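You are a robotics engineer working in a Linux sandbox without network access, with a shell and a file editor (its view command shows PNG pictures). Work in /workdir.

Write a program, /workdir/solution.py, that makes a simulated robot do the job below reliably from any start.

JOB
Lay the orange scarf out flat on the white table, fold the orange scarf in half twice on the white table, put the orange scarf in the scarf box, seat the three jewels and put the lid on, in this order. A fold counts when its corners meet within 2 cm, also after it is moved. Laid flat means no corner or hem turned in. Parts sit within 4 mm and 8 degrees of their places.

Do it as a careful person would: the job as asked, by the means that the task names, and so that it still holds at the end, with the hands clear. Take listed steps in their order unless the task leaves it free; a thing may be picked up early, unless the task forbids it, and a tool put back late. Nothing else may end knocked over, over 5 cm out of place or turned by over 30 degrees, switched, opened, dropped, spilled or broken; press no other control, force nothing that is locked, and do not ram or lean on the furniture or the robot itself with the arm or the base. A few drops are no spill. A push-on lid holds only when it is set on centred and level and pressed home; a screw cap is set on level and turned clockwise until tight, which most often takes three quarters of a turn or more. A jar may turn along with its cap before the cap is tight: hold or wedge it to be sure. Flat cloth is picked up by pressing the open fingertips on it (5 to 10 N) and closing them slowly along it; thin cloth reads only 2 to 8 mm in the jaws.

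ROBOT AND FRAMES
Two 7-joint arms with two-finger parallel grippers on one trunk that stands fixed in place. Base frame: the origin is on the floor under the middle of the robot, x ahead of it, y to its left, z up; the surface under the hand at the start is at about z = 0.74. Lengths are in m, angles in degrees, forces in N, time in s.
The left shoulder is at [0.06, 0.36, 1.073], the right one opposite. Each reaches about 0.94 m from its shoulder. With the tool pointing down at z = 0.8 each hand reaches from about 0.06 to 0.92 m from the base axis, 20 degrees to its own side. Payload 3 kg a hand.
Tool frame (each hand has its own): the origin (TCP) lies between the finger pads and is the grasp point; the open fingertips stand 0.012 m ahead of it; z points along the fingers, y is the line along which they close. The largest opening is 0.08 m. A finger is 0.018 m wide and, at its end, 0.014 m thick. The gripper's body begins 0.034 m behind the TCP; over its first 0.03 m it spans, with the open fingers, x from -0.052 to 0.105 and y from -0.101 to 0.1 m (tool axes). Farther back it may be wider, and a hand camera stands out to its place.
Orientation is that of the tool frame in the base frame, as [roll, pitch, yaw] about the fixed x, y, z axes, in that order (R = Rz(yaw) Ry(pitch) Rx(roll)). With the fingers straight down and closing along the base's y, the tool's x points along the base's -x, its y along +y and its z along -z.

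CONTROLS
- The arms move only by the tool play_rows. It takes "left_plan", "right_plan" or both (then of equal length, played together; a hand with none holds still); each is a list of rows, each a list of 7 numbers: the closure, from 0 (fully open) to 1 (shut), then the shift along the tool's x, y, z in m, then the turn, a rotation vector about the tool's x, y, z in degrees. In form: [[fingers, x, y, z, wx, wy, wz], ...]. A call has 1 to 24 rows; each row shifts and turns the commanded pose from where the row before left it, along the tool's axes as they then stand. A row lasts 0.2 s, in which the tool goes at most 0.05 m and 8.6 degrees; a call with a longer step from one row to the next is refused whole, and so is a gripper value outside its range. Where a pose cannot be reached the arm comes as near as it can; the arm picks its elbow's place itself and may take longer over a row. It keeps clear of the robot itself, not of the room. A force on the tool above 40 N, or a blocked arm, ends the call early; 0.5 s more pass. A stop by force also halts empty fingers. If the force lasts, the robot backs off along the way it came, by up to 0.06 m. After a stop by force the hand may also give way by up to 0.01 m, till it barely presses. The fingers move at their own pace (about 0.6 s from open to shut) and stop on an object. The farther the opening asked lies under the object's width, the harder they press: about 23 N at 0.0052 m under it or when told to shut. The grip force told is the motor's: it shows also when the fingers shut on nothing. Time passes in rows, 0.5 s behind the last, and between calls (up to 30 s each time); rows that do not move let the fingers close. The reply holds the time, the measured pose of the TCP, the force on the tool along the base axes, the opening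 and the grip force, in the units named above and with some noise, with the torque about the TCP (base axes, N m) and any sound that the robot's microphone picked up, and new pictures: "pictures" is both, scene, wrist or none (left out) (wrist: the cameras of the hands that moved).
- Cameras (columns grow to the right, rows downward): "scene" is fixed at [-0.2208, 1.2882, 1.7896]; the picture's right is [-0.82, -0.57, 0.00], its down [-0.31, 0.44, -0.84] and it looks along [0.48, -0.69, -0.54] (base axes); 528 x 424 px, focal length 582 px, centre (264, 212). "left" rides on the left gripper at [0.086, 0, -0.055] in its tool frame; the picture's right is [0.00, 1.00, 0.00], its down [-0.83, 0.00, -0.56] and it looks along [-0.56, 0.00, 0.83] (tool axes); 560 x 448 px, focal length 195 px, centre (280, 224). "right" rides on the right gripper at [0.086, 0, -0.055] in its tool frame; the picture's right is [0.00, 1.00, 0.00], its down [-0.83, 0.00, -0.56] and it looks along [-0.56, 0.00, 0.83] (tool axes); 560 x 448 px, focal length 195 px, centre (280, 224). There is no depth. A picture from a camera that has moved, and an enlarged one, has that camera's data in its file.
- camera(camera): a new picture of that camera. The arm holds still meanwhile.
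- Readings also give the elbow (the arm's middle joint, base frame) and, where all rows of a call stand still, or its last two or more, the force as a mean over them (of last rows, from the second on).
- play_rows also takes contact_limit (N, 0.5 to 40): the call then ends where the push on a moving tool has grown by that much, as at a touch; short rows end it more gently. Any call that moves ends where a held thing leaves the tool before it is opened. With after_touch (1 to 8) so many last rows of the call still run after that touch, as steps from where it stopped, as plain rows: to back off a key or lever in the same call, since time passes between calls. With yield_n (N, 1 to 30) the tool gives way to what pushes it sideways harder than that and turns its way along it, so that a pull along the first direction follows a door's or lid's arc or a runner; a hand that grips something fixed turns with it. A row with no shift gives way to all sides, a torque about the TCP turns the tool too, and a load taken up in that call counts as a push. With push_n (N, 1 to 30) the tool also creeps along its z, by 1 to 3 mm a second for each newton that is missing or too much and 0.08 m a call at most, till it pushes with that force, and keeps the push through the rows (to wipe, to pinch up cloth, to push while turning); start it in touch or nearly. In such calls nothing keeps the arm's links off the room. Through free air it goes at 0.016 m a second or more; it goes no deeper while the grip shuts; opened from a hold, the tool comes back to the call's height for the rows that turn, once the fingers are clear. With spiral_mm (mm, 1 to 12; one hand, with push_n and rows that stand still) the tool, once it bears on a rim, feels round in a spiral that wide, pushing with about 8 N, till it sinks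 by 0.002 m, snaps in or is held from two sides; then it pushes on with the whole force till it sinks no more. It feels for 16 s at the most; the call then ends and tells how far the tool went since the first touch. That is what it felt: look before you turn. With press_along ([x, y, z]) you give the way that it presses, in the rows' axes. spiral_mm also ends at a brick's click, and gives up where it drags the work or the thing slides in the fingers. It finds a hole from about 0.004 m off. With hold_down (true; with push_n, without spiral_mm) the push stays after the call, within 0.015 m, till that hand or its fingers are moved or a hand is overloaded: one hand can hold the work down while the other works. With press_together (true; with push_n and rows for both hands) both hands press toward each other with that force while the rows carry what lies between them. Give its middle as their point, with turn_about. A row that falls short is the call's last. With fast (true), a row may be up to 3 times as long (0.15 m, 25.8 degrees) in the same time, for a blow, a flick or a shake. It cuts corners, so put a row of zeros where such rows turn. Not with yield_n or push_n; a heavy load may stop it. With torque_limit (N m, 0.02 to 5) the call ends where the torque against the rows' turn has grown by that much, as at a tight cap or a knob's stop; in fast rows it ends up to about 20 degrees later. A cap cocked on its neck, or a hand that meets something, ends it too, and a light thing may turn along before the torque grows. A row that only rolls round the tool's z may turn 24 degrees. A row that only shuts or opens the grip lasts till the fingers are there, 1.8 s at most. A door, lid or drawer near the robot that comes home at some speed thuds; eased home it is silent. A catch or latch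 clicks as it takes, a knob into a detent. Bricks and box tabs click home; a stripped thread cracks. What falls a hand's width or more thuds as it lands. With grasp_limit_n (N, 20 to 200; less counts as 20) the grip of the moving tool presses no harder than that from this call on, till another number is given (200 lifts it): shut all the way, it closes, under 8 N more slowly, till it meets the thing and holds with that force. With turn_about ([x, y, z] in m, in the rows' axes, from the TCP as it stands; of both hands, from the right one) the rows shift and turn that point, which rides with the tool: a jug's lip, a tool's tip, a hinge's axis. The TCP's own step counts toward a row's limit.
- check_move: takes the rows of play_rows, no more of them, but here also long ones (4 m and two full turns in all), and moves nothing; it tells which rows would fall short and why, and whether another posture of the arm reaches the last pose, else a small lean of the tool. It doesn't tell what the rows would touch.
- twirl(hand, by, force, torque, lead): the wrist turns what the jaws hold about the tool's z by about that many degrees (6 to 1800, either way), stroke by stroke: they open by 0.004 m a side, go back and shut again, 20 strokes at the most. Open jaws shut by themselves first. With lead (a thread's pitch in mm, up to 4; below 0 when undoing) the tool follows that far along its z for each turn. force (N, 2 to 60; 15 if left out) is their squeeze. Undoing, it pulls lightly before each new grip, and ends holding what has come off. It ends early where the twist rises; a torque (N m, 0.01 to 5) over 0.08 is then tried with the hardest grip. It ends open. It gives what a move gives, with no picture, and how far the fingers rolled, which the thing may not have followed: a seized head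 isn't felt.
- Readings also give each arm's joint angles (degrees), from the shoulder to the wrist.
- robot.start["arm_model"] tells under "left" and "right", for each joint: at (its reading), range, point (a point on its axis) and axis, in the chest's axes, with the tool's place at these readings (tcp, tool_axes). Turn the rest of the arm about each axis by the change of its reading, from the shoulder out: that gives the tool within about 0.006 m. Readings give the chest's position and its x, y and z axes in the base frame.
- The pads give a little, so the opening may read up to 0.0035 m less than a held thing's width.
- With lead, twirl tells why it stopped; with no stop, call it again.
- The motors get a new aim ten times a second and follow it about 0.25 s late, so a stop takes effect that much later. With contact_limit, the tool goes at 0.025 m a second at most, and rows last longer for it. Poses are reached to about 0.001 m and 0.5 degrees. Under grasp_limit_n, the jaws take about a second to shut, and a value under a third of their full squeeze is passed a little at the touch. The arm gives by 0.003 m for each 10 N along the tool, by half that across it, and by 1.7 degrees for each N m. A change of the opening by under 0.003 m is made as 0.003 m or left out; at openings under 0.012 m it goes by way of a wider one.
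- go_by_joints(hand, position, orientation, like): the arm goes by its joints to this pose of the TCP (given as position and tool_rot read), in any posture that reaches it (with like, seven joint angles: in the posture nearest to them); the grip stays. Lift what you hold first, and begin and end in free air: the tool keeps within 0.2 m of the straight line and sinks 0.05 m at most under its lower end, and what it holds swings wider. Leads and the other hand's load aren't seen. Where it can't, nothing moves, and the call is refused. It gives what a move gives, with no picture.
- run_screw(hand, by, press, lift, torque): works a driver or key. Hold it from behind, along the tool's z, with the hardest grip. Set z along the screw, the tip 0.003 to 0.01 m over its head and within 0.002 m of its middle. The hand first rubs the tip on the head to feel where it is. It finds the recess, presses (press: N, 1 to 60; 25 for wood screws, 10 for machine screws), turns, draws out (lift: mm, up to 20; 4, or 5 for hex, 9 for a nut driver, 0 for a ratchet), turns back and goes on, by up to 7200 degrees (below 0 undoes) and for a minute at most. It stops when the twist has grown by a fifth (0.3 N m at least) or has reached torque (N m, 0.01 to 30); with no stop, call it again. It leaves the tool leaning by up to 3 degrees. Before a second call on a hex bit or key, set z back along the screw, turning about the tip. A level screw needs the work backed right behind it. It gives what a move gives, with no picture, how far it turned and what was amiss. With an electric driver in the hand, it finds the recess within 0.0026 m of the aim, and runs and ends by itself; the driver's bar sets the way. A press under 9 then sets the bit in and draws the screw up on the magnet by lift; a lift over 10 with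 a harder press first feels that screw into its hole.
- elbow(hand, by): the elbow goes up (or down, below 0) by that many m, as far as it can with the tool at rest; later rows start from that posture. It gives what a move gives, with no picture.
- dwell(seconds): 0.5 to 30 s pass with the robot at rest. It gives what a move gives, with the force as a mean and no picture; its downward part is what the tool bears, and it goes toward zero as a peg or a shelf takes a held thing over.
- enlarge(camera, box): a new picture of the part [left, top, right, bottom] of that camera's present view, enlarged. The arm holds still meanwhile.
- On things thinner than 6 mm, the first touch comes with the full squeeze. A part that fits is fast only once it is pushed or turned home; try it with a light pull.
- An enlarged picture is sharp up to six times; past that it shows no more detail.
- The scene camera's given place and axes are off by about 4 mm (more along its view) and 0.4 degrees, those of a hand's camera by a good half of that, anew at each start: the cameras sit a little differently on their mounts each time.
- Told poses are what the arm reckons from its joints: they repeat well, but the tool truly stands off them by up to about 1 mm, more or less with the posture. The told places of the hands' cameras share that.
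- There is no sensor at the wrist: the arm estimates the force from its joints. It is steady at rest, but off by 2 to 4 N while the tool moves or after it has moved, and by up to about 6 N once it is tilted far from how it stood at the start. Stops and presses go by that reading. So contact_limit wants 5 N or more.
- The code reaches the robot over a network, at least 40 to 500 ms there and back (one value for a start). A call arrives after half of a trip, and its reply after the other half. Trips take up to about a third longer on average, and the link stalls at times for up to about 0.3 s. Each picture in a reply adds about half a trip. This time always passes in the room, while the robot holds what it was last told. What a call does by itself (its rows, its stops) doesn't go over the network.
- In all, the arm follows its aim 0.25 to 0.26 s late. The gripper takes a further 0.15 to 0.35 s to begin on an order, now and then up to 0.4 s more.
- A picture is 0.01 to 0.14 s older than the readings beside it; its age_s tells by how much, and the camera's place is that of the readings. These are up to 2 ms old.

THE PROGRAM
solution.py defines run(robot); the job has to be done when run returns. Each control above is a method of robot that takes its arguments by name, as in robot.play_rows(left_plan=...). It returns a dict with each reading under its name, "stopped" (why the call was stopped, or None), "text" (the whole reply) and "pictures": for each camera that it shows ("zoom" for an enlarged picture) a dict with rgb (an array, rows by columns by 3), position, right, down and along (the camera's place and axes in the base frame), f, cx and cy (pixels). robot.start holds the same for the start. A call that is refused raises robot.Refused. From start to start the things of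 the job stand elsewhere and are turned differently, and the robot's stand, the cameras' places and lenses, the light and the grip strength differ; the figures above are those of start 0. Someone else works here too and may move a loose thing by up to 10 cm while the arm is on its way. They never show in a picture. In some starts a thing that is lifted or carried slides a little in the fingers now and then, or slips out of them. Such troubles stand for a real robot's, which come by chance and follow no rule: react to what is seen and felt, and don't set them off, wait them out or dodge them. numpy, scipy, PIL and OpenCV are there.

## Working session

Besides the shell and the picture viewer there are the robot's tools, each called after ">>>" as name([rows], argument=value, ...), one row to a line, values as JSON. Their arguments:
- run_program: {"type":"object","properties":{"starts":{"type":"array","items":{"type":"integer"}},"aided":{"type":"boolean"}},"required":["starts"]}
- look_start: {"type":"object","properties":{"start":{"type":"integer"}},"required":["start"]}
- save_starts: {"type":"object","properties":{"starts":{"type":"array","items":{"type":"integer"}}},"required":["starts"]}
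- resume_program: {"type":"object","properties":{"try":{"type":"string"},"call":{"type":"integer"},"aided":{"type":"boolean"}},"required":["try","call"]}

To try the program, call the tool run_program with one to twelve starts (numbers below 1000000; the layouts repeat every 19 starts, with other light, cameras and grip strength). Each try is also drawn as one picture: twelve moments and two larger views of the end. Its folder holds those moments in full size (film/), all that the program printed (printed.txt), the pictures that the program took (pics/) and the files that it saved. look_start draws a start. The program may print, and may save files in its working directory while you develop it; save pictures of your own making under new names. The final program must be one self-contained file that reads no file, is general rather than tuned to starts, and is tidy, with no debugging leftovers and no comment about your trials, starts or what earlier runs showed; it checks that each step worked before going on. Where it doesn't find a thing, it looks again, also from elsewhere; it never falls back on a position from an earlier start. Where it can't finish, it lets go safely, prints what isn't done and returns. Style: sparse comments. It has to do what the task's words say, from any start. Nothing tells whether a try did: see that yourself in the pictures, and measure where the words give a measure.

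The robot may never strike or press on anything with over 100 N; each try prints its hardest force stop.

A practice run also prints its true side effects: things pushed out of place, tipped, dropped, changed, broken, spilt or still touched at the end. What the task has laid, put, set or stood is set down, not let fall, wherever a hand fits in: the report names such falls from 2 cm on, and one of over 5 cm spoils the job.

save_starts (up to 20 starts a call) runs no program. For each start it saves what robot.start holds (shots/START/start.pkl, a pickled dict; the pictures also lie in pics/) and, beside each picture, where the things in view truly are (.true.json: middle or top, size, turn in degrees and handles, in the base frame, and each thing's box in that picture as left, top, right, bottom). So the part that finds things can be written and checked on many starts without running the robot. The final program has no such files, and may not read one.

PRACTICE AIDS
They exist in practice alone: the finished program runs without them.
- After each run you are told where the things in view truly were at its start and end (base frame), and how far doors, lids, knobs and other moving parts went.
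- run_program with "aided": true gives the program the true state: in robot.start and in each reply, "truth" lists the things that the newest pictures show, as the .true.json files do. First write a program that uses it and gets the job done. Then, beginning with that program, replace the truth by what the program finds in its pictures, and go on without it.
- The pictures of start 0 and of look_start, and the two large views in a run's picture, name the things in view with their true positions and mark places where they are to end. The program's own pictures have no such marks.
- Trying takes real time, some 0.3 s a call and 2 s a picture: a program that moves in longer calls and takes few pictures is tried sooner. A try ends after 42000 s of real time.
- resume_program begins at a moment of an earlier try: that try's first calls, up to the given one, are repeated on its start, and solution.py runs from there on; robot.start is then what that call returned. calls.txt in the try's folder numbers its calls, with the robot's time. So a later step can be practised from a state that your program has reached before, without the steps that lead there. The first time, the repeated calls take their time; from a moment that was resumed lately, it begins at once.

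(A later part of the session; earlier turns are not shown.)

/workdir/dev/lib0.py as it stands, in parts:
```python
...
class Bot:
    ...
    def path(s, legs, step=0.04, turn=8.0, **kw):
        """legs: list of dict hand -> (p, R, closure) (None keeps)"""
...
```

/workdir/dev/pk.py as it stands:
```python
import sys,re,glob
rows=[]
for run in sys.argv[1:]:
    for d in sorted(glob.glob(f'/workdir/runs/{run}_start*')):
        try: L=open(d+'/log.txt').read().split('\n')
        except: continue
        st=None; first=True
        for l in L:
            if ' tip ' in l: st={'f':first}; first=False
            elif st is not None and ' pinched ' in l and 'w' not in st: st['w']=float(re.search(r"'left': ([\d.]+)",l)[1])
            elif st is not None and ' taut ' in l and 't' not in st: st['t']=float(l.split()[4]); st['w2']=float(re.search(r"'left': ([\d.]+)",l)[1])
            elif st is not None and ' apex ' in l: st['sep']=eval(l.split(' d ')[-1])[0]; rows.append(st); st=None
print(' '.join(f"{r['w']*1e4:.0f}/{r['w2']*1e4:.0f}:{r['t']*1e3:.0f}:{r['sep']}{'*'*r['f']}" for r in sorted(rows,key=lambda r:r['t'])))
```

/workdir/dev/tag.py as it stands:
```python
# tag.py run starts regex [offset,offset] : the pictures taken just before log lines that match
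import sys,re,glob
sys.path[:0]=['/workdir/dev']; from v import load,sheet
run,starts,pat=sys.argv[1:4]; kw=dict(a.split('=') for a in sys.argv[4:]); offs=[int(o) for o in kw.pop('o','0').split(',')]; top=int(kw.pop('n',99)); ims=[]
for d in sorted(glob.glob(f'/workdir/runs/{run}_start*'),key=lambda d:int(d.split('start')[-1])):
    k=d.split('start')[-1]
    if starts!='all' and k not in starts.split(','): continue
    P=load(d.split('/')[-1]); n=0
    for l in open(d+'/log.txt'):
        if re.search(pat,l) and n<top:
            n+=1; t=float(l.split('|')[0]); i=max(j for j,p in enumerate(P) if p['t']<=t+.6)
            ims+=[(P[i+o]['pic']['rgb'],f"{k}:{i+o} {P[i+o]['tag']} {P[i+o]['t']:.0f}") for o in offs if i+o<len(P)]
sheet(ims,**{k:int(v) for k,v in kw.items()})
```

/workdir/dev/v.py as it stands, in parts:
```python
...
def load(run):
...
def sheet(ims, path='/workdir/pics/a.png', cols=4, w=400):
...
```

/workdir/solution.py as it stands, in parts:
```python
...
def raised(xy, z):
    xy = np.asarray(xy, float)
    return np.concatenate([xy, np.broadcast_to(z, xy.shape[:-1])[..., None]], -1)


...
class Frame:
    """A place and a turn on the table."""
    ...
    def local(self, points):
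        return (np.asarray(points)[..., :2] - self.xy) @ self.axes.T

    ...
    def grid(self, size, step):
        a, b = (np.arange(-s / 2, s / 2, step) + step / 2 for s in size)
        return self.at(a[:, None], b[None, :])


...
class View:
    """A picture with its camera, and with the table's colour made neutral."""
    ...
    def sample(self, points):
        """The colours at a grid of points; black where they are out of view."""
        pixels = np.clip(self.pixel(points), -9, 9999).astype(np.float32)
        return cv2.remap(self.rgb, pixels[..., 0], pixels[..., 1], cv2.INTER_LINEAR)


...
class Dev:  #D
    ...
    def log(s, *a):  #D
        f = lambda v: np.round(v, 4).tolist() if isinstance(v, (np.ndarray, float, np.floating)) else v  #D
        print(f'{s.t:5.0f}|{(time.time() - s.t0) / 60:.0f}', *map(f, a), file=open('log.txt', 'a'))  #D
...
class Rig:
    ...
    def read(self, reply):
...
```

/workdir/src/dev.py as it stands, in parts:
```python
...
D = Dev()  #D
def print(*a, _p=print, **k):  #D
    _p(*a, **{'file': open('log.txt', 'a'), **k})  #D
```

View /workdir/runs/047_start129/film.png

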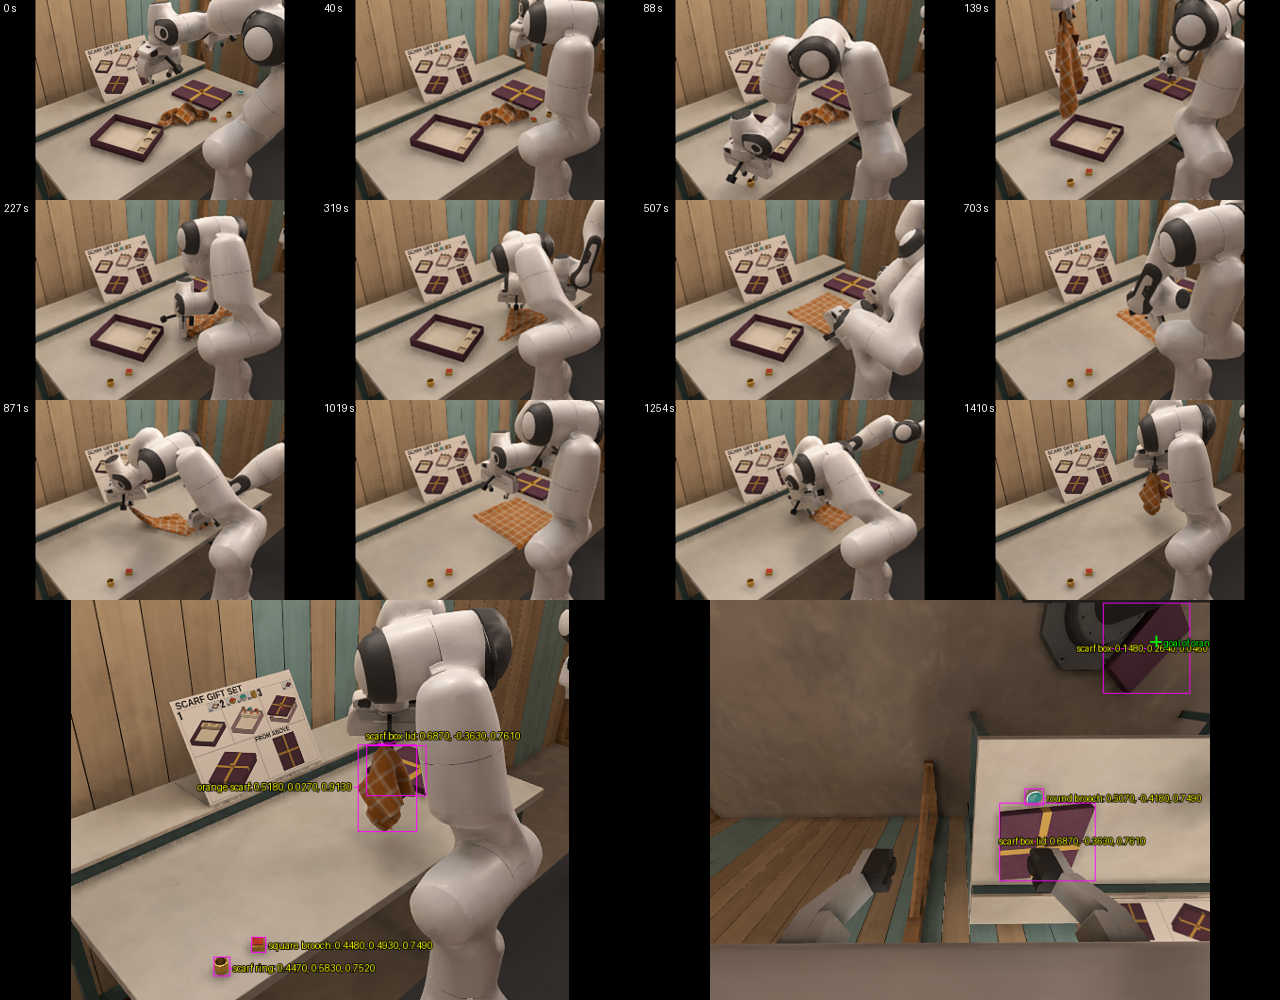

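```bash
cd /workdir; awk -F'|' '$1>=590 && $1<=745' runs/047_start129/log.txt | cut -c1-230 | sed -E 's/ T \[\[.*\]\]//'; awk '$2>=650 && $2<=686' runs/047_start129/calls.txt | tr '\n' ';'; python3 dev/v.py 047_129 | tr ' ' '\n' | awk -F@ '$2>580 && $2<720' | tr '\n' ' '; grep -E 'work|survey|calib' runs/047_start129/log.txt | cut -c1-200
```

```text
  592|68 watch 0.981 sides [341, 349, 350, 338] miss [0, 3, 4, 1] -2 0.94 d [343,349,350,351,483,502]
  592|68 slid [0.35, -0.0118] 0.94 d [343,349,350,351,483,502]
  592|68 overhang [0.0235, 0.0255]
  600|68 swing left [12, -1, 13, 137, 0, 44, -64] [32, -14, 2, 160, -117, 31, 54]
  604|68 swing right [45, -4, -23, 139, -2, 44, -65] [24, -16, 8, 163, -114, 31, 53]
  613|69 scooped -0.005 1 [0.002, 0.002] 0.93 d [336,347,349,353,477,502]
  618|70 top [[25, -4, 0, 154, -97, 13, 29], [17, -6, 5, 156, -97, 15, 31]]
  618|70 far left [0.6312, 0.1442] [0.6355, 0.1472] 0.59 d [262,271,340,347,425,444]
  618|70 far right [0.6264, -0.1917] [0.6325, -0.1938] 0.59 d [262,271,340,347,425,444]
  621|70 far left [0.6309, 0.1438] [0.6328, 0.1472] 0.5 d [142,150,340,345,365,379]
  621|70 far right [0.6283, -0.1894] [0.6329, -0.1933] 0.5 d [142,150,340,345,365,379]
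  624|71 placed [[0.6079, 0.1349, 0.7629], [0.6063, -0.1809, 0.762]] [[11, 49, 9, 87, 2, 71, -71], [8, 48, 10, 90, -3, 71, -71]] 0.47 d [39,44,340,342,343,34
  636|71 watch 0.491 sides [358, 173, 340, 172] miss [8, 19, 1, 0] -1 0.47 d [3,11,342,343,344,345]
  654|73 watch 0.492 sides [352, 168, 350, 176] miss [4, 10, 4, 0] -4 0.48 d [8,8,341,342,348,349]
  666|75    TEXT ['heard: thud']
  681|76 swing left [112, 24, -71, 129, 25, 33, 24] [1, -13, 0, 137, 0, 56, 2]
  684|76 watch 0.46 sides [183, 358, 181, 281] miss [0, 19, 33, 0] -13 0.45 d [9,14,269,275,275,282]
  684|76 slid [0.5255, 0.0] 0.45 d [9,14,269,275,275,282]
  684|76 overhang [-0.0035, 0.0135]
  695|78 watch 0.499 sides [170, 332, 180, 363] miss [4, 1, 1, 20] -8 0.49 d [21,28,328,338,352,360]
  695|78 slid [0.35, 0.0662] 0.49 d [21,28,328,338,352,360]
  695|78 overhang [0.0175, 0.0205]
  703|79 swing left [16, -4, 3, 140, 0, 43, -70] [46, -20, -26, 163, -151, 23, 61]
  706|79 swing right [-9, 8, 45, 127, -8, 47, -48] [14, -6, 28, 150, -125, 26, 58]
  714|80 scooped -0.005 2 [0.002, 0.0033] 0.49 d [13,31,326,329,352,354]
  719|81 top [[46, -2, -24, 151, -118, 6, 33], [15, 7, 24, 140, -90, 16, 20]]
  719|81 far left [0.6324, 0.126] [0.6485, 0.1332] 0.32 d [29,216,246,250,254,270]
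  719|81 far right [0.6368, -0.0464] [0.6465, -0.0488] 0.32 d [29,216,246,250,254,270]
  722|82 far left [0.6308, 0.1279] [0.6469, 0.1331] 0.29 d [29,129,146,197,235,243]
  722|82 far right [0.6352, -0.0467] [0.6391, -0.0481] 0.29 d [29,130,147,197,235,243]
  725|83 placed [[0.6145, 0.117, 0.7619], [0.6133, -0.0321, 0.7616]] [[15, 49, 3, 88, 18, 68, -79], [-3, 62, 37, 79, -11, 69, -57]] 0.26 d [29,31,46,196,219,2
  743|85 watch 0.273 sides [183, 178, 184, 188] miss [16, 4, 6, 13] -1 0.26 d [24,27,29,212,220,225]
286 651.7 s play_rows;287 654.5 s play_rows;288 654.7 s enlarge;289 659.0 s play_rows;290 660.8 s play_rows;291 666.3 s play_rows;292 668.1 s play_rows;293 670.3 s play_rows;294 675.3 s play_rows;295 676.6 s play_rows;296 680.6 s go_by_joints;297 683.6 s play_rows;298 683.7 s enlarge;45:outline@592 46:grip_overhang@613 47:grip_overhang@613 48:far_corner@618 49:far_corner@618 50:far_corner@621 51:far_corner@621 52:fold@624 53:fold@624 54:outline@636 55:outline@654 56:outline@684 57:outline@695 58:grip_overhang@714 59:grip_overhang@714 60:far_corner@719 61:far_corner@719     6|0 survey 0.37 [0.634, 0.0895] box [0.6211, 0.3628] 113.1302 ([0.626, 0.361, 0.763], 113.0, 0) lid [0.6595, -0.229] -83.3493 ([0.661, -0.229, 0.761], 97.0, 0) {'square brooch': [0.439, -0.063], '
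   22|1 calib right [-0.7, 1.2, -0.5, 1.8, 0.8, 3.1, 0.1, -0.0, 660.3, -228.1, -83521.8] 0.1113 ([0.661, -0.229, 0.761], 97.0, 0)
   36|1 calib left [0.8, 1.5, -2.3, -2.2, -1.1, 3.1, -0.9, -1.0, 626.2, 361.7, 113058.7] 0.1499 ([0.626, 0.361, 0.763], 113.0, 0)
   40|1 work [0.6, -0.0118] 0.37
  120|7 survey 0.37 [0.634, 0.0895] box [0.6249, 0.3609] 112.8907 ([0.626, 0.361, 0.763], 113.0, 0) lid [0.6585, -0.2293] -83.4581 ([0.661, -0.229, 0.761], 97.0, 0) {'square brooch': [0.447, 0.492], '
  217|20 survey 0.37 [0.634, 0.0895] box [0.6243, 0.3633] 113.1808 ([0.626, 0.361, 0.763], 113.0, 0) lid [0.686, -0.3626] -83.4986 ([0.687, -0.363, 0.761], 97.0, 0) {'ring': [0.446, 0.585], 'round bro
  831|96 survey 0.37 [0.634, 0.0895] box [0.6243, 0.3633] 113.1808 ([0.147, 0.265, 0.046], 61.0, 168) lid [0.6858, -0.3627] -83.4851 ([0.687, -0.363, 0.761], 97.0, 0) {'ring': [0.446, 0.585], 'round b
 1354|151 survey 0.37 [0.634, 0.0895] box [0.6243, 0.3633] 113.1808 ([0.148, 0.264, 0.046], 61.0, 168) lid [0.6859, -0.3624] -83.4878 ([0.687, -0.363, 0.761], 97.0, 0) {'ring': [0.447, 0.584], 'round 
```

```bash
cd /workdir; python3 dev/v.py cols=3 w=500 047_129:45,54,55,56,57,52; python3 - <<'E'
import sys; sys.path[:0]=['/workdir/dev']; from v import load
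for p in load('047_start129')[44:58]: print(round(p['t']),p['tag'],p['truth'].get('scarf box',{}).get('centre'),p['truth'].get('scarf box',{}).get('yaw'),p['truth']['orange scarf']['own_corners'])
E
```

```text
576 outline [0.626, 0.361, 0.763] 113.0 [[0.754, -0.198, 0.741], [0.406, -0.189, 0.751], [0.403, 0.16, 0.747], [0.747, 0.145, 0.742]]
592 outline [0.626, 0.361, 0.763] 113.0 [[0.699, -0.203, 0.741], [0.348, -0.186, 0.738], [0.349, 0.157, 0.747], [0.699, 0.146, 0.742]]
613 grip_overhang [0.626, 0.361, 0.763] 113.0 [[0.696, -0.203, 0.741], [0.347, -0.184, 0.755], [0.352, 0.163, 0.754], [0.688, 0.15, 0.742]]
613 grip_overhang [0.626, 0.361, 0.763] 113.0 [[0.696, -0.203, 0.741], [0.347, -0.184, 0.755], [0.352, 0.163, 0.754], [0.688, 0.15, 0.742]]
618 far_corner [0.626, 0.361, 0.763] 113.0 [[0.635, -0.193, 0.741], [0.428, -0.184, 0.917], [0.432, 0.163, 0.913], [0.631, 0.147, 0.742]]
618 far_corner [0.626, 0.361, 0.763] 113.0 [[0.635, -0.193, 0.741], [0.428, -0.184, 0.917], [0.432, 0.163, 0.913], [0.631, 0.147, 0.742]]
621 far_corner [0.626, 0.361, 0.763] 113.0 [[0.635, -0.193, 0.741], [0.54, -0.188, 0.857], [0.542, 0.157, 0.853], [0.631, 0.147, 0.742]]
621 far_corner [0.626, 0.361, 0.763] 113.0 [[0.635, -0.193, 0.741], [0.54, -0.188, 0.857], [0.542, 0.157, 0.853], [0.631, 0.147, 0.742]]
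624 fold [0.626, 0.361, 0.763] 113.0 [[0.636, -0.194, 0.741], [0.617, -0.19, 0.781], [0.616, 0.153, 0.778], [0.632, 0.148, 0.742]]
624 fold [0.626, 0.361, 0.763] 113.0 [[0.636, -0.194, 0.741], [0.617, -0.19, 0.781], [0.616, 0.153, 0.778], [0.632, 0.148, 0.742]]
636 outline [0.626, 0.361, 0.763] 113.0 [[0.636, -0.194, 0.741], [0.625, -0.193, 0.742], [0.628, 0.151, 0.742], [0.631, 0.149, 0.741]]
654 outline [0.626, 0.361, 0.763] 113.0 [[0.635, -0.19, 0.741], [0.631, -0.183, 0.742], [0.651, 0.158, 0.741], [0.643, 0.159, 0.741]]
684 outline [0.168, 0.253, 0.05] 67.0 [[0.7, 0.093, 0.741], [0.692, 0.088, 0.742], [0.421, 0.138, 0.741], [0.43, 0.149, 0.741]]
695 outline [0.166, 0.254, 0.049] 66.0 [[0.714, 0.1, 0.741], [0.693, 0.119, 0.741], [0.356, 0.145, 0.731], [0.367, 0.161, 0.739]]
```

View /workdir/pics/a.png

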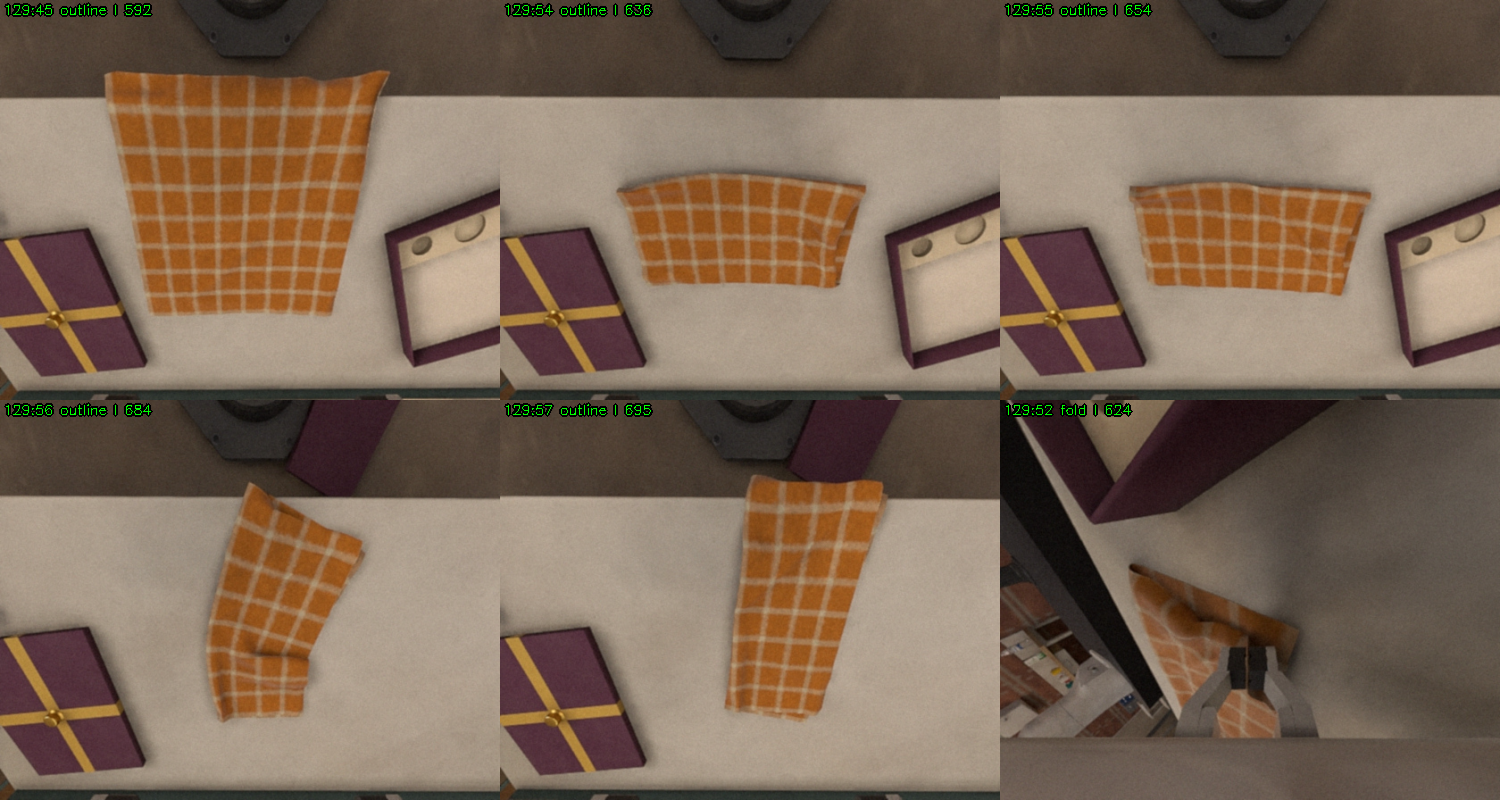

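```bash
cd /workdir; for k in 127 128 129 131 132 133 134 135 136 137 138; do echo == $k; grep -E ' point |scooped -?[0-9.]+ [24] ' -B1 runs/047_start$k/log.txt | grep -E 'scooped|slid|point' | sed -E 's/^ *//; s/\) ?//; s/ [0-9.]+ d \[.*//; s/0\.([0-9])/.\1/g' | cut -c1-150; done
```

```text
== 127
501|45 scooped -.005 2 [.0027, .0024] T [[.752,.089,.741],[.749,.085,.742],[.405,.088,.75],[.408,.087,.747]]
551|52 slid [.5156, .0] T [[.391,.003,.732],[.395,.004,.737],[.391,.002,.739],[.394,-.004,.742]]
551|52 point -.0275
568|53 scooped -.005 4 [.0035] T [[.396,.001,.76],[.4,.002,.758],[.396,.001,.761],[.397,-.004,.762]]
== 128
486|42 scooped -.005 2 [.0025, .0025] T [[.754,.088,.741],[.751,.081,.742],[.402,.088,.757],[.406,.085,.753]]
532|49 slid [.5167, .0] T [[.394,.001,.733],[.399,.004,.737],[.391,.002,.74],[.395,.0,.746]]
532|49 point -.0275
547|50 scooped -.005 4 [.0037] T [[.398,.0,.76],[.402,.003,.757],[.396,.001,.763],[.398,.0,.762]]
== 129
714|80 scooped -.005 2 [.002, .0033] T [[.714,.101,.741],[.69,.121,.741],[.362,.147,.743],[.366,.16,.743]]
769|90 slid [.4672, .0] T [[.349,.003,.739],[.357,-.026,.737],[.345,-.002,.749],[.573,.001,.757]]
769|90 point -.0255
784|92 scooped -.005 4 [.0053] T [[.351,.003,.752],[.355,-.026,.737],[.345,-.003,.756],[.572,.001,.757]]
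1243|137 scooped -.005 2 [.0109, .0023] T [[.699,.096,.741],[.701,.084,.742],[.35,.087,.753],[.353,.086,.746]]
1292|143 slid [.465, .0] T [[.344,-.004,.734],[.348,.006,.738],[.344,-.003,.745],[.35,-.011,.753]]
1292|143 point -.0265
1306|144 scooped -.005 4 [.0063] T [[.346,-.004,.755],[.35,.005,.753],[.346,-.003,.756],[.349,-.01,.755]]
== 131
579|61 scooped -.005 2 [.0024, .0022] T [[.404,.077,.754],[.406,.077,.751],[.752,.079,.741],[.744,.072,.747]]
631|67 slid [.5129, -.0491] T [[.391,-.044,.74],[.397,-.048,.744],[.393,-.044,.734],[.401,-.045,.742]]
631|67 point -.0245
645|68 scooped -.005 4 [.0039] T [[.395,-.044,.762],[.398,-.048,.761],[.397,-.044,.759],[.404,-.046,.755]]
== 132
553|49 scooped -.005 2 [.0025, .0027] T [[.353,.089,.757],[.355,.072,.752],[.703,.081,.741],[.701,.077,.742]]
608|55 slid [.4652, -.0081] T [[.341,-.001,.743],[.357,.001,.743],[.344,-.009,.733],[.348,-.009,.736]]
608|55 point -.0235
624|56 scooped -.005 4 [.0063] T [[.347,-.003,.763],[.355,.0,.755],[.347,-.01,.757],[.349,-.01,.756]]
== 133
655|70 scooped -.005 2 [.0022, .0024] T [[.748,.09,.742],[.752,.08,.741],[.404,.084,.752],[.415,.075,.74]]
709|78 slid [.5122, .0] T [[.392,-.006,.732],[.397,.004,.732],[.392,.0,.742],[.396,-.002,.749]]
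709|78 point -.0275
726|80 scooped -.005 4 [.004] T [[.397,-.007,.758],[.398,.003,.759],[.397,-.001,.76],[.396,-.003,.763]]
1424|158 scooped -.005 2 [.0026, .0021] T [[.75,.09,.741],[.749,.083,.742],[.403,.084,.756],[.409,.084,.75]]
== 134
505|46 scooped -.005 2 [.0025, .0027] T [[.353,.088,.755],[.7,.082,.748],[.704,.089,.741],[.359,.089,.75]]
549|52 slid [.4602, .0] T [[.341,.003,.745],[.347,.001,.743],[.343,-.001,.734],[.346,-.003,.745]]
549|52 point -.0245
563|53 scooped -.005 4 [.0042] T [[.346,.001,.762],[.352,.0,.756],[.347,-.002,.759],[.349,-.004,.76]]
== 135
849|91 scooped -.005 2 [.0023, .0023] T [[.705,.082,.741],[.368,.074,.741],[.355,.087,.752],[.705,.078,.745]]
905|98 slid [.464, .0] T [[.346,.002,.738],[.356,-.005,.757],[.344,.001,.745],[.348,.005,.744]]
905|98 point -.0275
922|99 scooped -.005 4 [.0061] T [[.348,.002,.754],[.35,-.006,.76],[.345,.0,.758],[.349,.005,.754]]
== 136
542|46 scooped -.005 2 [.0024, .0025] T [[.352,.088,.757],[.701,.088,.744],[.7,.092,.741],[.361,.087,.749]]
596|53 slid [.461, .0] T [[.341,.006,.742],[.345,.007,.741],[.344,.003,.734],[.351,-.003,.75]]
596|53 point -.0245
614|54 scooped -.005 4 [.004] T [[.345,.004,.762],[.349,.005,.759],[.347,.002,.759],[.352,-.003,.758]]
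== 137
1036|117 scooped -.005 2 [.0025, .0022] T [[.356,.09,.752],[.697,.086,.749],[.701,.075,.748],[.354,.088,.753]]
1088|122 slid [.4598, .0] T [[.339,-.001,.749],[.342,-.006,.74],[.348,.005,.741],[.34,-.002,.743]]
1088|122 point -.0265
1103|123 scooped -.005 4 [.0036] T [[.345,.0,.763],[.346,-.006,.76],[.352,.004,.756],[.346,-.003,.762]]
== 138
906|112 scooped -.005 2 [.0021, .0024] T [[.404,.089,.754],[.406,.089,.751],[.753,.088,.741],[.749,.086,.742]]
951|117 slid [.512, .0] T [[.388,.005,.739],[.395,.003,.741],[.392,.006,.728],[.394,.004,.733]]
951|117 point -.0255
965|118 scooped -.005 4 [.0061] T [[.393,.004,.761],[.394,.001,.761],[.393,.005,.759],[.396,.003,.758]]
```

```bash
cd /workdir; cat > dev/oo.py <<'E'
# oo.py run : rectified views right after each open_out
import sys,re,glob,numpy as np,cv2
sys.path[:0]=['/workdir/dev','/workdir']; from v import load,sheet
import solution as S
run=sys.argv[1]; kw=dict(a.split('=') for a in sys.argv[2:]); sel=kw.pop('sel','all'); ims=[]
for d in sorted(glob.glob(f'/workdir/runs/{run}_start*'),key=lambda d:int(d.split('start')[-1])):
    k=d.split('start')[-1]; P=load(d.split('/')[-1]); L=open(d+'/log.txt').read().split('\n'); n=0
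    edge,lane=[(float(m[3]),float(m[2])) for m in [re.search(r'work \[([-\d.]+), ([-\d.]+)\] ([\d.]+)','\n'.join(L))]][0]
    for i,l in enumerate(L):
        if ' tip ' in l or 'TROUBLE' in l: n=0
        n+=' taut ' in l
        if ' watch ' in l and n==2:
            n=0; t=float(l.split('|')[0]); p=[p for p in P if p['t']<=t+.6][-1]
            nxt=[x for x in L[i+1:] if re.search(' tip | slid | wiped |Giving|CAP',x)]
            good=bool(nxt) and bool(re.search('slid|wiped',nxt[0]))
            if sel!='all' and good!=(sel=='good'): continue
            v=S.View(p['pic'],p['white'],p['mount']); c=np.array(p['truth']['orange scarf']['own_corners']); R=.3
            F=S.Frame((edge+.2,lane)); g=F.grid((2*R*.8,2*R),R/200); im=np.clip(v.sample(S.raised(g,.742)),0,255).astype(np.uint8).copy()
            for j,q in enumerate(c):
                u=(F.local(q)+(R*.8,R))/(R/200); cv2.circle(im,(int(u[1]),int(u[0])),5,[(255,0,0),(0,0,255),(0,160,0),(0,0,0)][j],2)
            ims.append((im,f"{k} {t:.0f} {'OK' if good else 'no'}"))
print(len(ims)); sheet(ims,**{k:int(v) for k,v in kw.items()})
E
python3 dev/oo.py 047 cols=7 w=280
```

```text
33
```

View /workdir/pics/a.png

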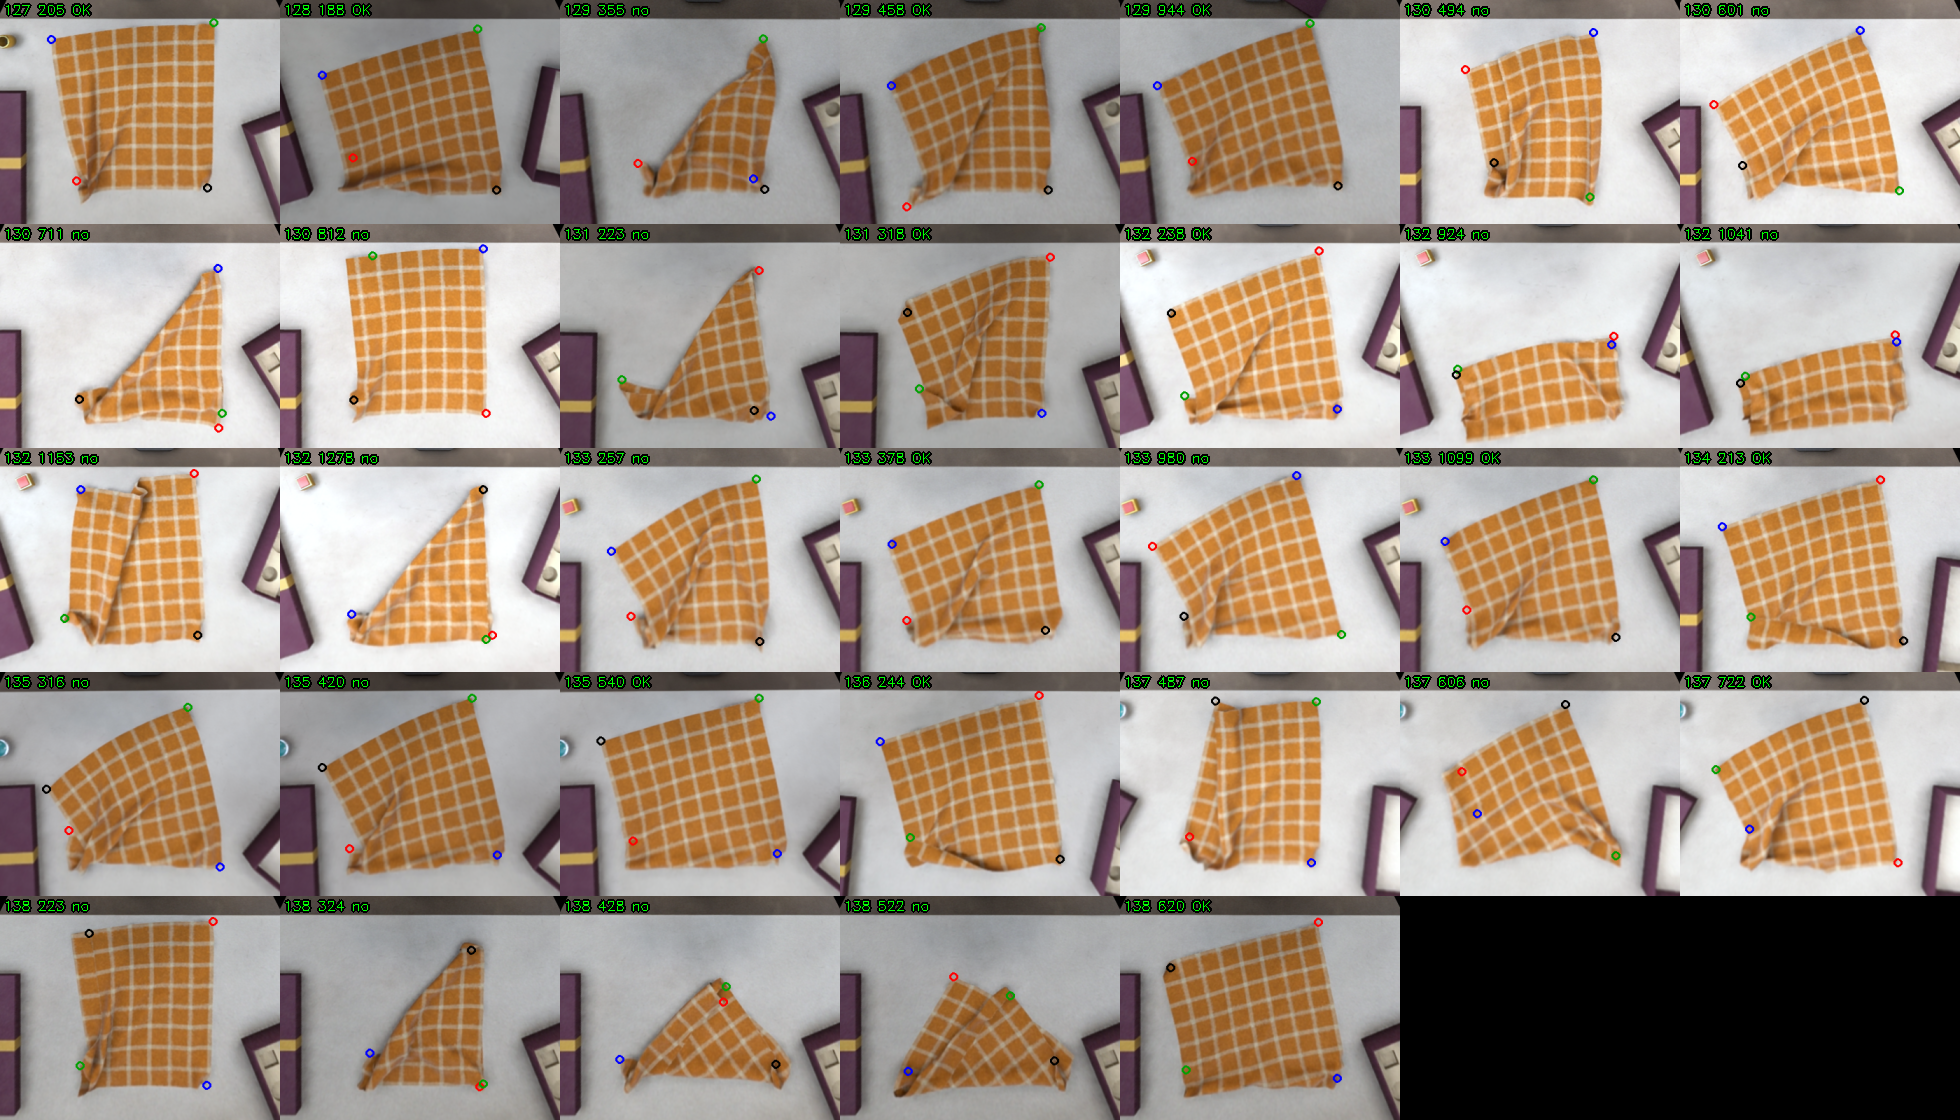

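```bash
cd /workdir; cat > dev/rounds.py <<'E'
import sys,re,glob,numpy as np
for d in sorted(glob.glob(f'/workdir/runs/{sys.argv[1]}_start*'),key=lambda d:int(d.split('start')[-1])):
    k=d.split('start')[-1]; out=None
    for l in open(d+'/log.txt'):
        t=l.split('|')[0].strip(); D=lambda:eval(l.split(' d ')[-1])
        if ' tip ' in l: out=f'{k}@{t}'; n=0
        if out is None: continue
        if ' pinched ' in l: out+=' p%s%.0f'%(re.search(r"'(\w)",l)[1],1e4*float(re.search(r"': ([\d.e-]+)",l)[1]))
        if ' trail ' in l: out+=' tr%.2f'%float(re.search(r'\] [-\d.]+ ([\d.]+) T',l)[1])
        if ' hem ' in l: out+=' h'+l.split()[2]
        if ' taut ' in l: n+=1; out+=' T%.0f'%(1e3*float(l.split()[4]))
        if ' apex ' in l: m=re.search(r'\] ([-\d.]+) ([\d.]+) ([-\d.]+) ([\d.]+) T',l); out+=' ap%.0f/%.2f/s%d'%(1e3*float(m[2]),float(m[4]),D()[0])
        if 'TROUBLE' in l: print(out,'=>',l.split('TROUBLE')[1][:40]); out=None
        elif ' watch ' in l: print(out,'=>',l.split()[2],D()[0]); out=None
E
python3 dev/rounds.py 047
```

```text
127@63 pl20 tr0.24 h-1 pr22 T439 ap262/0.28/s168 pl19 T222 => 0.915 280
128@86 pl24 tr0.28 h1 pr22 T362 ap325/0.30/s134 pl25 T290 => 0.872 188
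129@92 pl20 tr0.29 h1 pr46 T281 ap202/0.30/s47 pr799 =>  the second corner was not pinched ['run
129@221 pl20 tr0.18 h-1 pr23 T439 ap249/0.32/s15 pl40 ap246/0.31/s11 pl40 ap247/0.29/s8 pl23 T202 => 0.412 32
129@355 pl23 tr0.19 h1 pr23 T437 ap257/0.26/s99 pl20 T246 => 0.79 261
129@833 pl23 tr0.22 h1 pr30 T438 ap225/0.28/s154 pl20 T291 => 0.845 178
129@1357 pl26 tr0.28 h1 =>  a hand did not reach its pose ['run', '
130@86 pl29 =>  a hand did not reach its pose ['run', '
130@179 pl26 tr0.30 h-1 pr21 T392 =>  the scarf slipped from the fingers ['ru
130@282 pl91 =>  the pinch is too thick to be safe ['run
130@316 pl83 =>  the pinch is too thick to be safe ['run
130@358 pl21 tr0.23 h-1 pr36 T386 ap235/0.35/s20 pl44 ap236/0.35/s22 pl21 T192 => 0.695 208
130@494 pl21 tr0.27 h-1 pr21 T440 ap264/0.28/s109 pl21 T291 => 0.771 144
130@601 pl18 tr0.27 h-1 pr23 T440 ap289/0.36/s35 pl31 T288 => 0.455 33
130@711 pl18 tr0.28 h-1 pr21 T439 ap266/0.31/s45 pl21 T229 => 0.816 238
131@87 pl31 tr0.28 h-1 pr15 T354 ap264/0.37/s34 pl32 T238 => 0.433 37
131@223 pl25 tr0.20 h-1 pr29 T404 ap249/0.29/s41 pl20 T204 => 0.742 166
132@127 pl22 tr0.24 h-1 pr22 T437 ap278/0.33/s90 pl25 T290 => 0.828 180
132@665 pl35 tr0.30 h-1 pr0 tr0.39 h-1 pr0 tr0.30 h-1 pr0 tr0.32 hthe pr35 hthe =>  the trailing hem was not pinched ['run'
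132@814 pl25 tr0.31 h1 pr20 T303 ap321/0.33/s15 pl22 T290 => 0.491 11
132@924 pl30 tr0.29 h1 pr27 T317 ap311/0.42/s5 pl25 T289 => 0.446 14
132@1041 pl27 tr0.35 h-1 pr18 T304 ap248/0.29/s39 pl20 T218 => 0.771 245
132@1153 pl18 tr0.29 tr0.29 h-1 pr18 T440 ap294/0.31/s29 pl30 T258 => 0.468 17
133@96 pl30 tr0.19 h-1 pr30 T304 ap249/0.30/s45 pl104 ap258/0.28/s54 pl19 T232 => 0.725 145
133@257 pl24 tr0.16 h-1 pr29 T438 ap238/0.36/s62 pl22 T291 => 0.773 166
133@766 pl29 tr0.35 h1 pr16 T215 ap171/0.31/s46 pr800 =>  the second corner was not pinched ['run
133@864 pl27 tr0.34 h-1 pr22 T399 ap297/0.26/s56 pl19 T289 => 0.795 163
133@980 pl26 tr0.26 h-1 pr22 T439 ap276/0.33/s131 pl22 T290 => 0.812 155
134@76 pl25 tr0.22 h-1 pr24 T410 ap280/0.31/s24 pl22 T290 => 0.874 202
135@101 pl96 =>  the pinch is too thick to be safe ['run
135@148 pl35 tr0.24 h-1 pr20 T365 ap305/0.31/s116 pl113 ap314/0.31/s117 pl23 T291 => 0.754 101
135@316 pl20 tr0.32 h1 pr23 T440 ap306/0.36/s73 pl20 T290 => 0.832 183
135@420 pl26 tr0.21 h1 pr20 T440 ap307/0.36/s66 pl26 T290 => 0.915 225
136@126 pl19 tr0.21 h-1 pr19 T418 ap292/0.29/s44 pl24 T290 => 0.906 214
137@73 pl34 tr0.26 h-1 pr22 T411 ap189/0.29/s55 pr801 =>  the second corner was not pinched ['run
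137@214 pl106 =>  the pinch is too thick to be safe ['run
137@258 pl34 =>  a hand did not reach its pose ['run', '
137@317 pl87 =>  the pinch is too thick to be safe ['run
137@365 pl25 tr0.41 h-1 pr84 T329 ap216/0.31/s72 pl20 T190 => 0.748 215
137@487 pl28 tr0.33 h1 pr20 T350 ap347/0.31/s134 pl22 T289 => 0.701 96
137@606 pl17 tr0.30 h-1 pr22 T439 ap294/0.33/s62 pl22 T290 => 0.825 147
138@86 pl22 tr0.25 h-1 pr19 T438 ap253/0.29/s158 pl22 T217 => 0.811 266
138@223 pl25 tr0.28 h-1 pr19 T387 ap264/0.26/s14 pl25 T222 => 0.415 16
138@324 pl19 tr0.23 h-1 pr18 T240 ap316/0.30/s8 pl29 T289 => 0.384 35
138@428 pl29 tr0.26 h1 pr24 T234 ap330/0.26/s40 pl25 T290 => 0.504 130
138@522 pl24 tr0.25 h1 pr21 T434 ap295/0.36/s110 pl19 T290 => 0.899 222
```

```bash
cd /workdir; awk -F'|' '$1>=365 && $1<=470' runs/047_start137/log.txt | cut -c1-200 | sed -E 's/ T \[\[.*//' | head -20; python3 dev/pk.py 041 040 047; python3 dev/tag.py 047 all "pinched \{'[a-z]+': 0.0(0[5-9]|1)" cols=4 w=400
```

```text
  365|35 watch 0.16 sides [113, 163, 178, 137] miss [18, 14, 21, 33] -10
  365|35 tip [0.5508, -0.088] -121.1607
  378|37 pinched {'left': 0.0025}
  398|42 trail [0.5025, 0.019] 42.6212 0.4129
  398|42 hem -1 -25.3014 [[74, 67, 65, 61], [82, 75, 57, 39]] [0.5641, 0.0042]
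  415|45 pinched {'right': 0.0084}
  422|46 taut 0.2883 0.44 0.3288 {'left': 0.0031, 'right': 0.0022}
  437|49 swing left [-52, 56, 92, 128, -61, 71, 71] [1, -13, 1, 136, 0, 56, 2]
  440|50 apex [0.5805, -0.074] 46.8524 0.2156 178.1269 0.3056
  456|52 pinched {'left': 0.002}
  461|53 taut 0.2 0.29 0.1901 {'left': 0.002, 'right': 0.0022}
29/26:209:59 29/22:215:46 29/29:234:40 19/18:240:8 20/23:281:47* 19/22:294:43* 25/25:303:15 27/32:304:39 30/30:304:45* 30/30:317:5 25/29:326:24 25/31:329:72 20/20:334:124* 24/27:346:100* 28/25:350:134 32/32:353:42* 31/35:354:34* 19/19:354:162* 35/38:359:27 24/24:360:33* 24/25:362:134* 18/18:365:104* 35/32:365:116 24/28:370:92* 22/22:372:79* 26/29:375:118* 19/19:378:28 31/34:379:109 20/22:380:112* 26/28:385:47* 21/26:386:20 25/25:387:14 26/27:397:144 23/26:397:20 27/27:399:56 25/29:404:41 21/23:404:47* 21/32:404:24 27/38:407:33* 25/23:410:24* 32/29:411:24* 34/34:411:55* 37/35:412:49* 24/26:417:34* 21/24:417:40* 19/21:418:44* 22/26:420:53* 25/31:425:44* 24/24:426:55 28/28:431:26 24/27:434:110 23/26:437:99 22/27:437:90* 23/26:438:154 22/29:438:158* 24/30:438:62 20/23:439:15 18/18:439:45 20/21:439:168* 26/32:439:131 17/17:439:62 21/21:440:109 26/38:440:66 18/18:440:35 18/18:440:29 20/20:440:73 25/28:455:29 20/26:456:44 22/22:456:40 22/22:457:8 22/31:457:22 26/26:458:17 22/23:458:42 27/29:458:55 28/28:458:22* 21/21:459:29 112/113:460:33* 14/14:460:36 25/28:460:34*
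```

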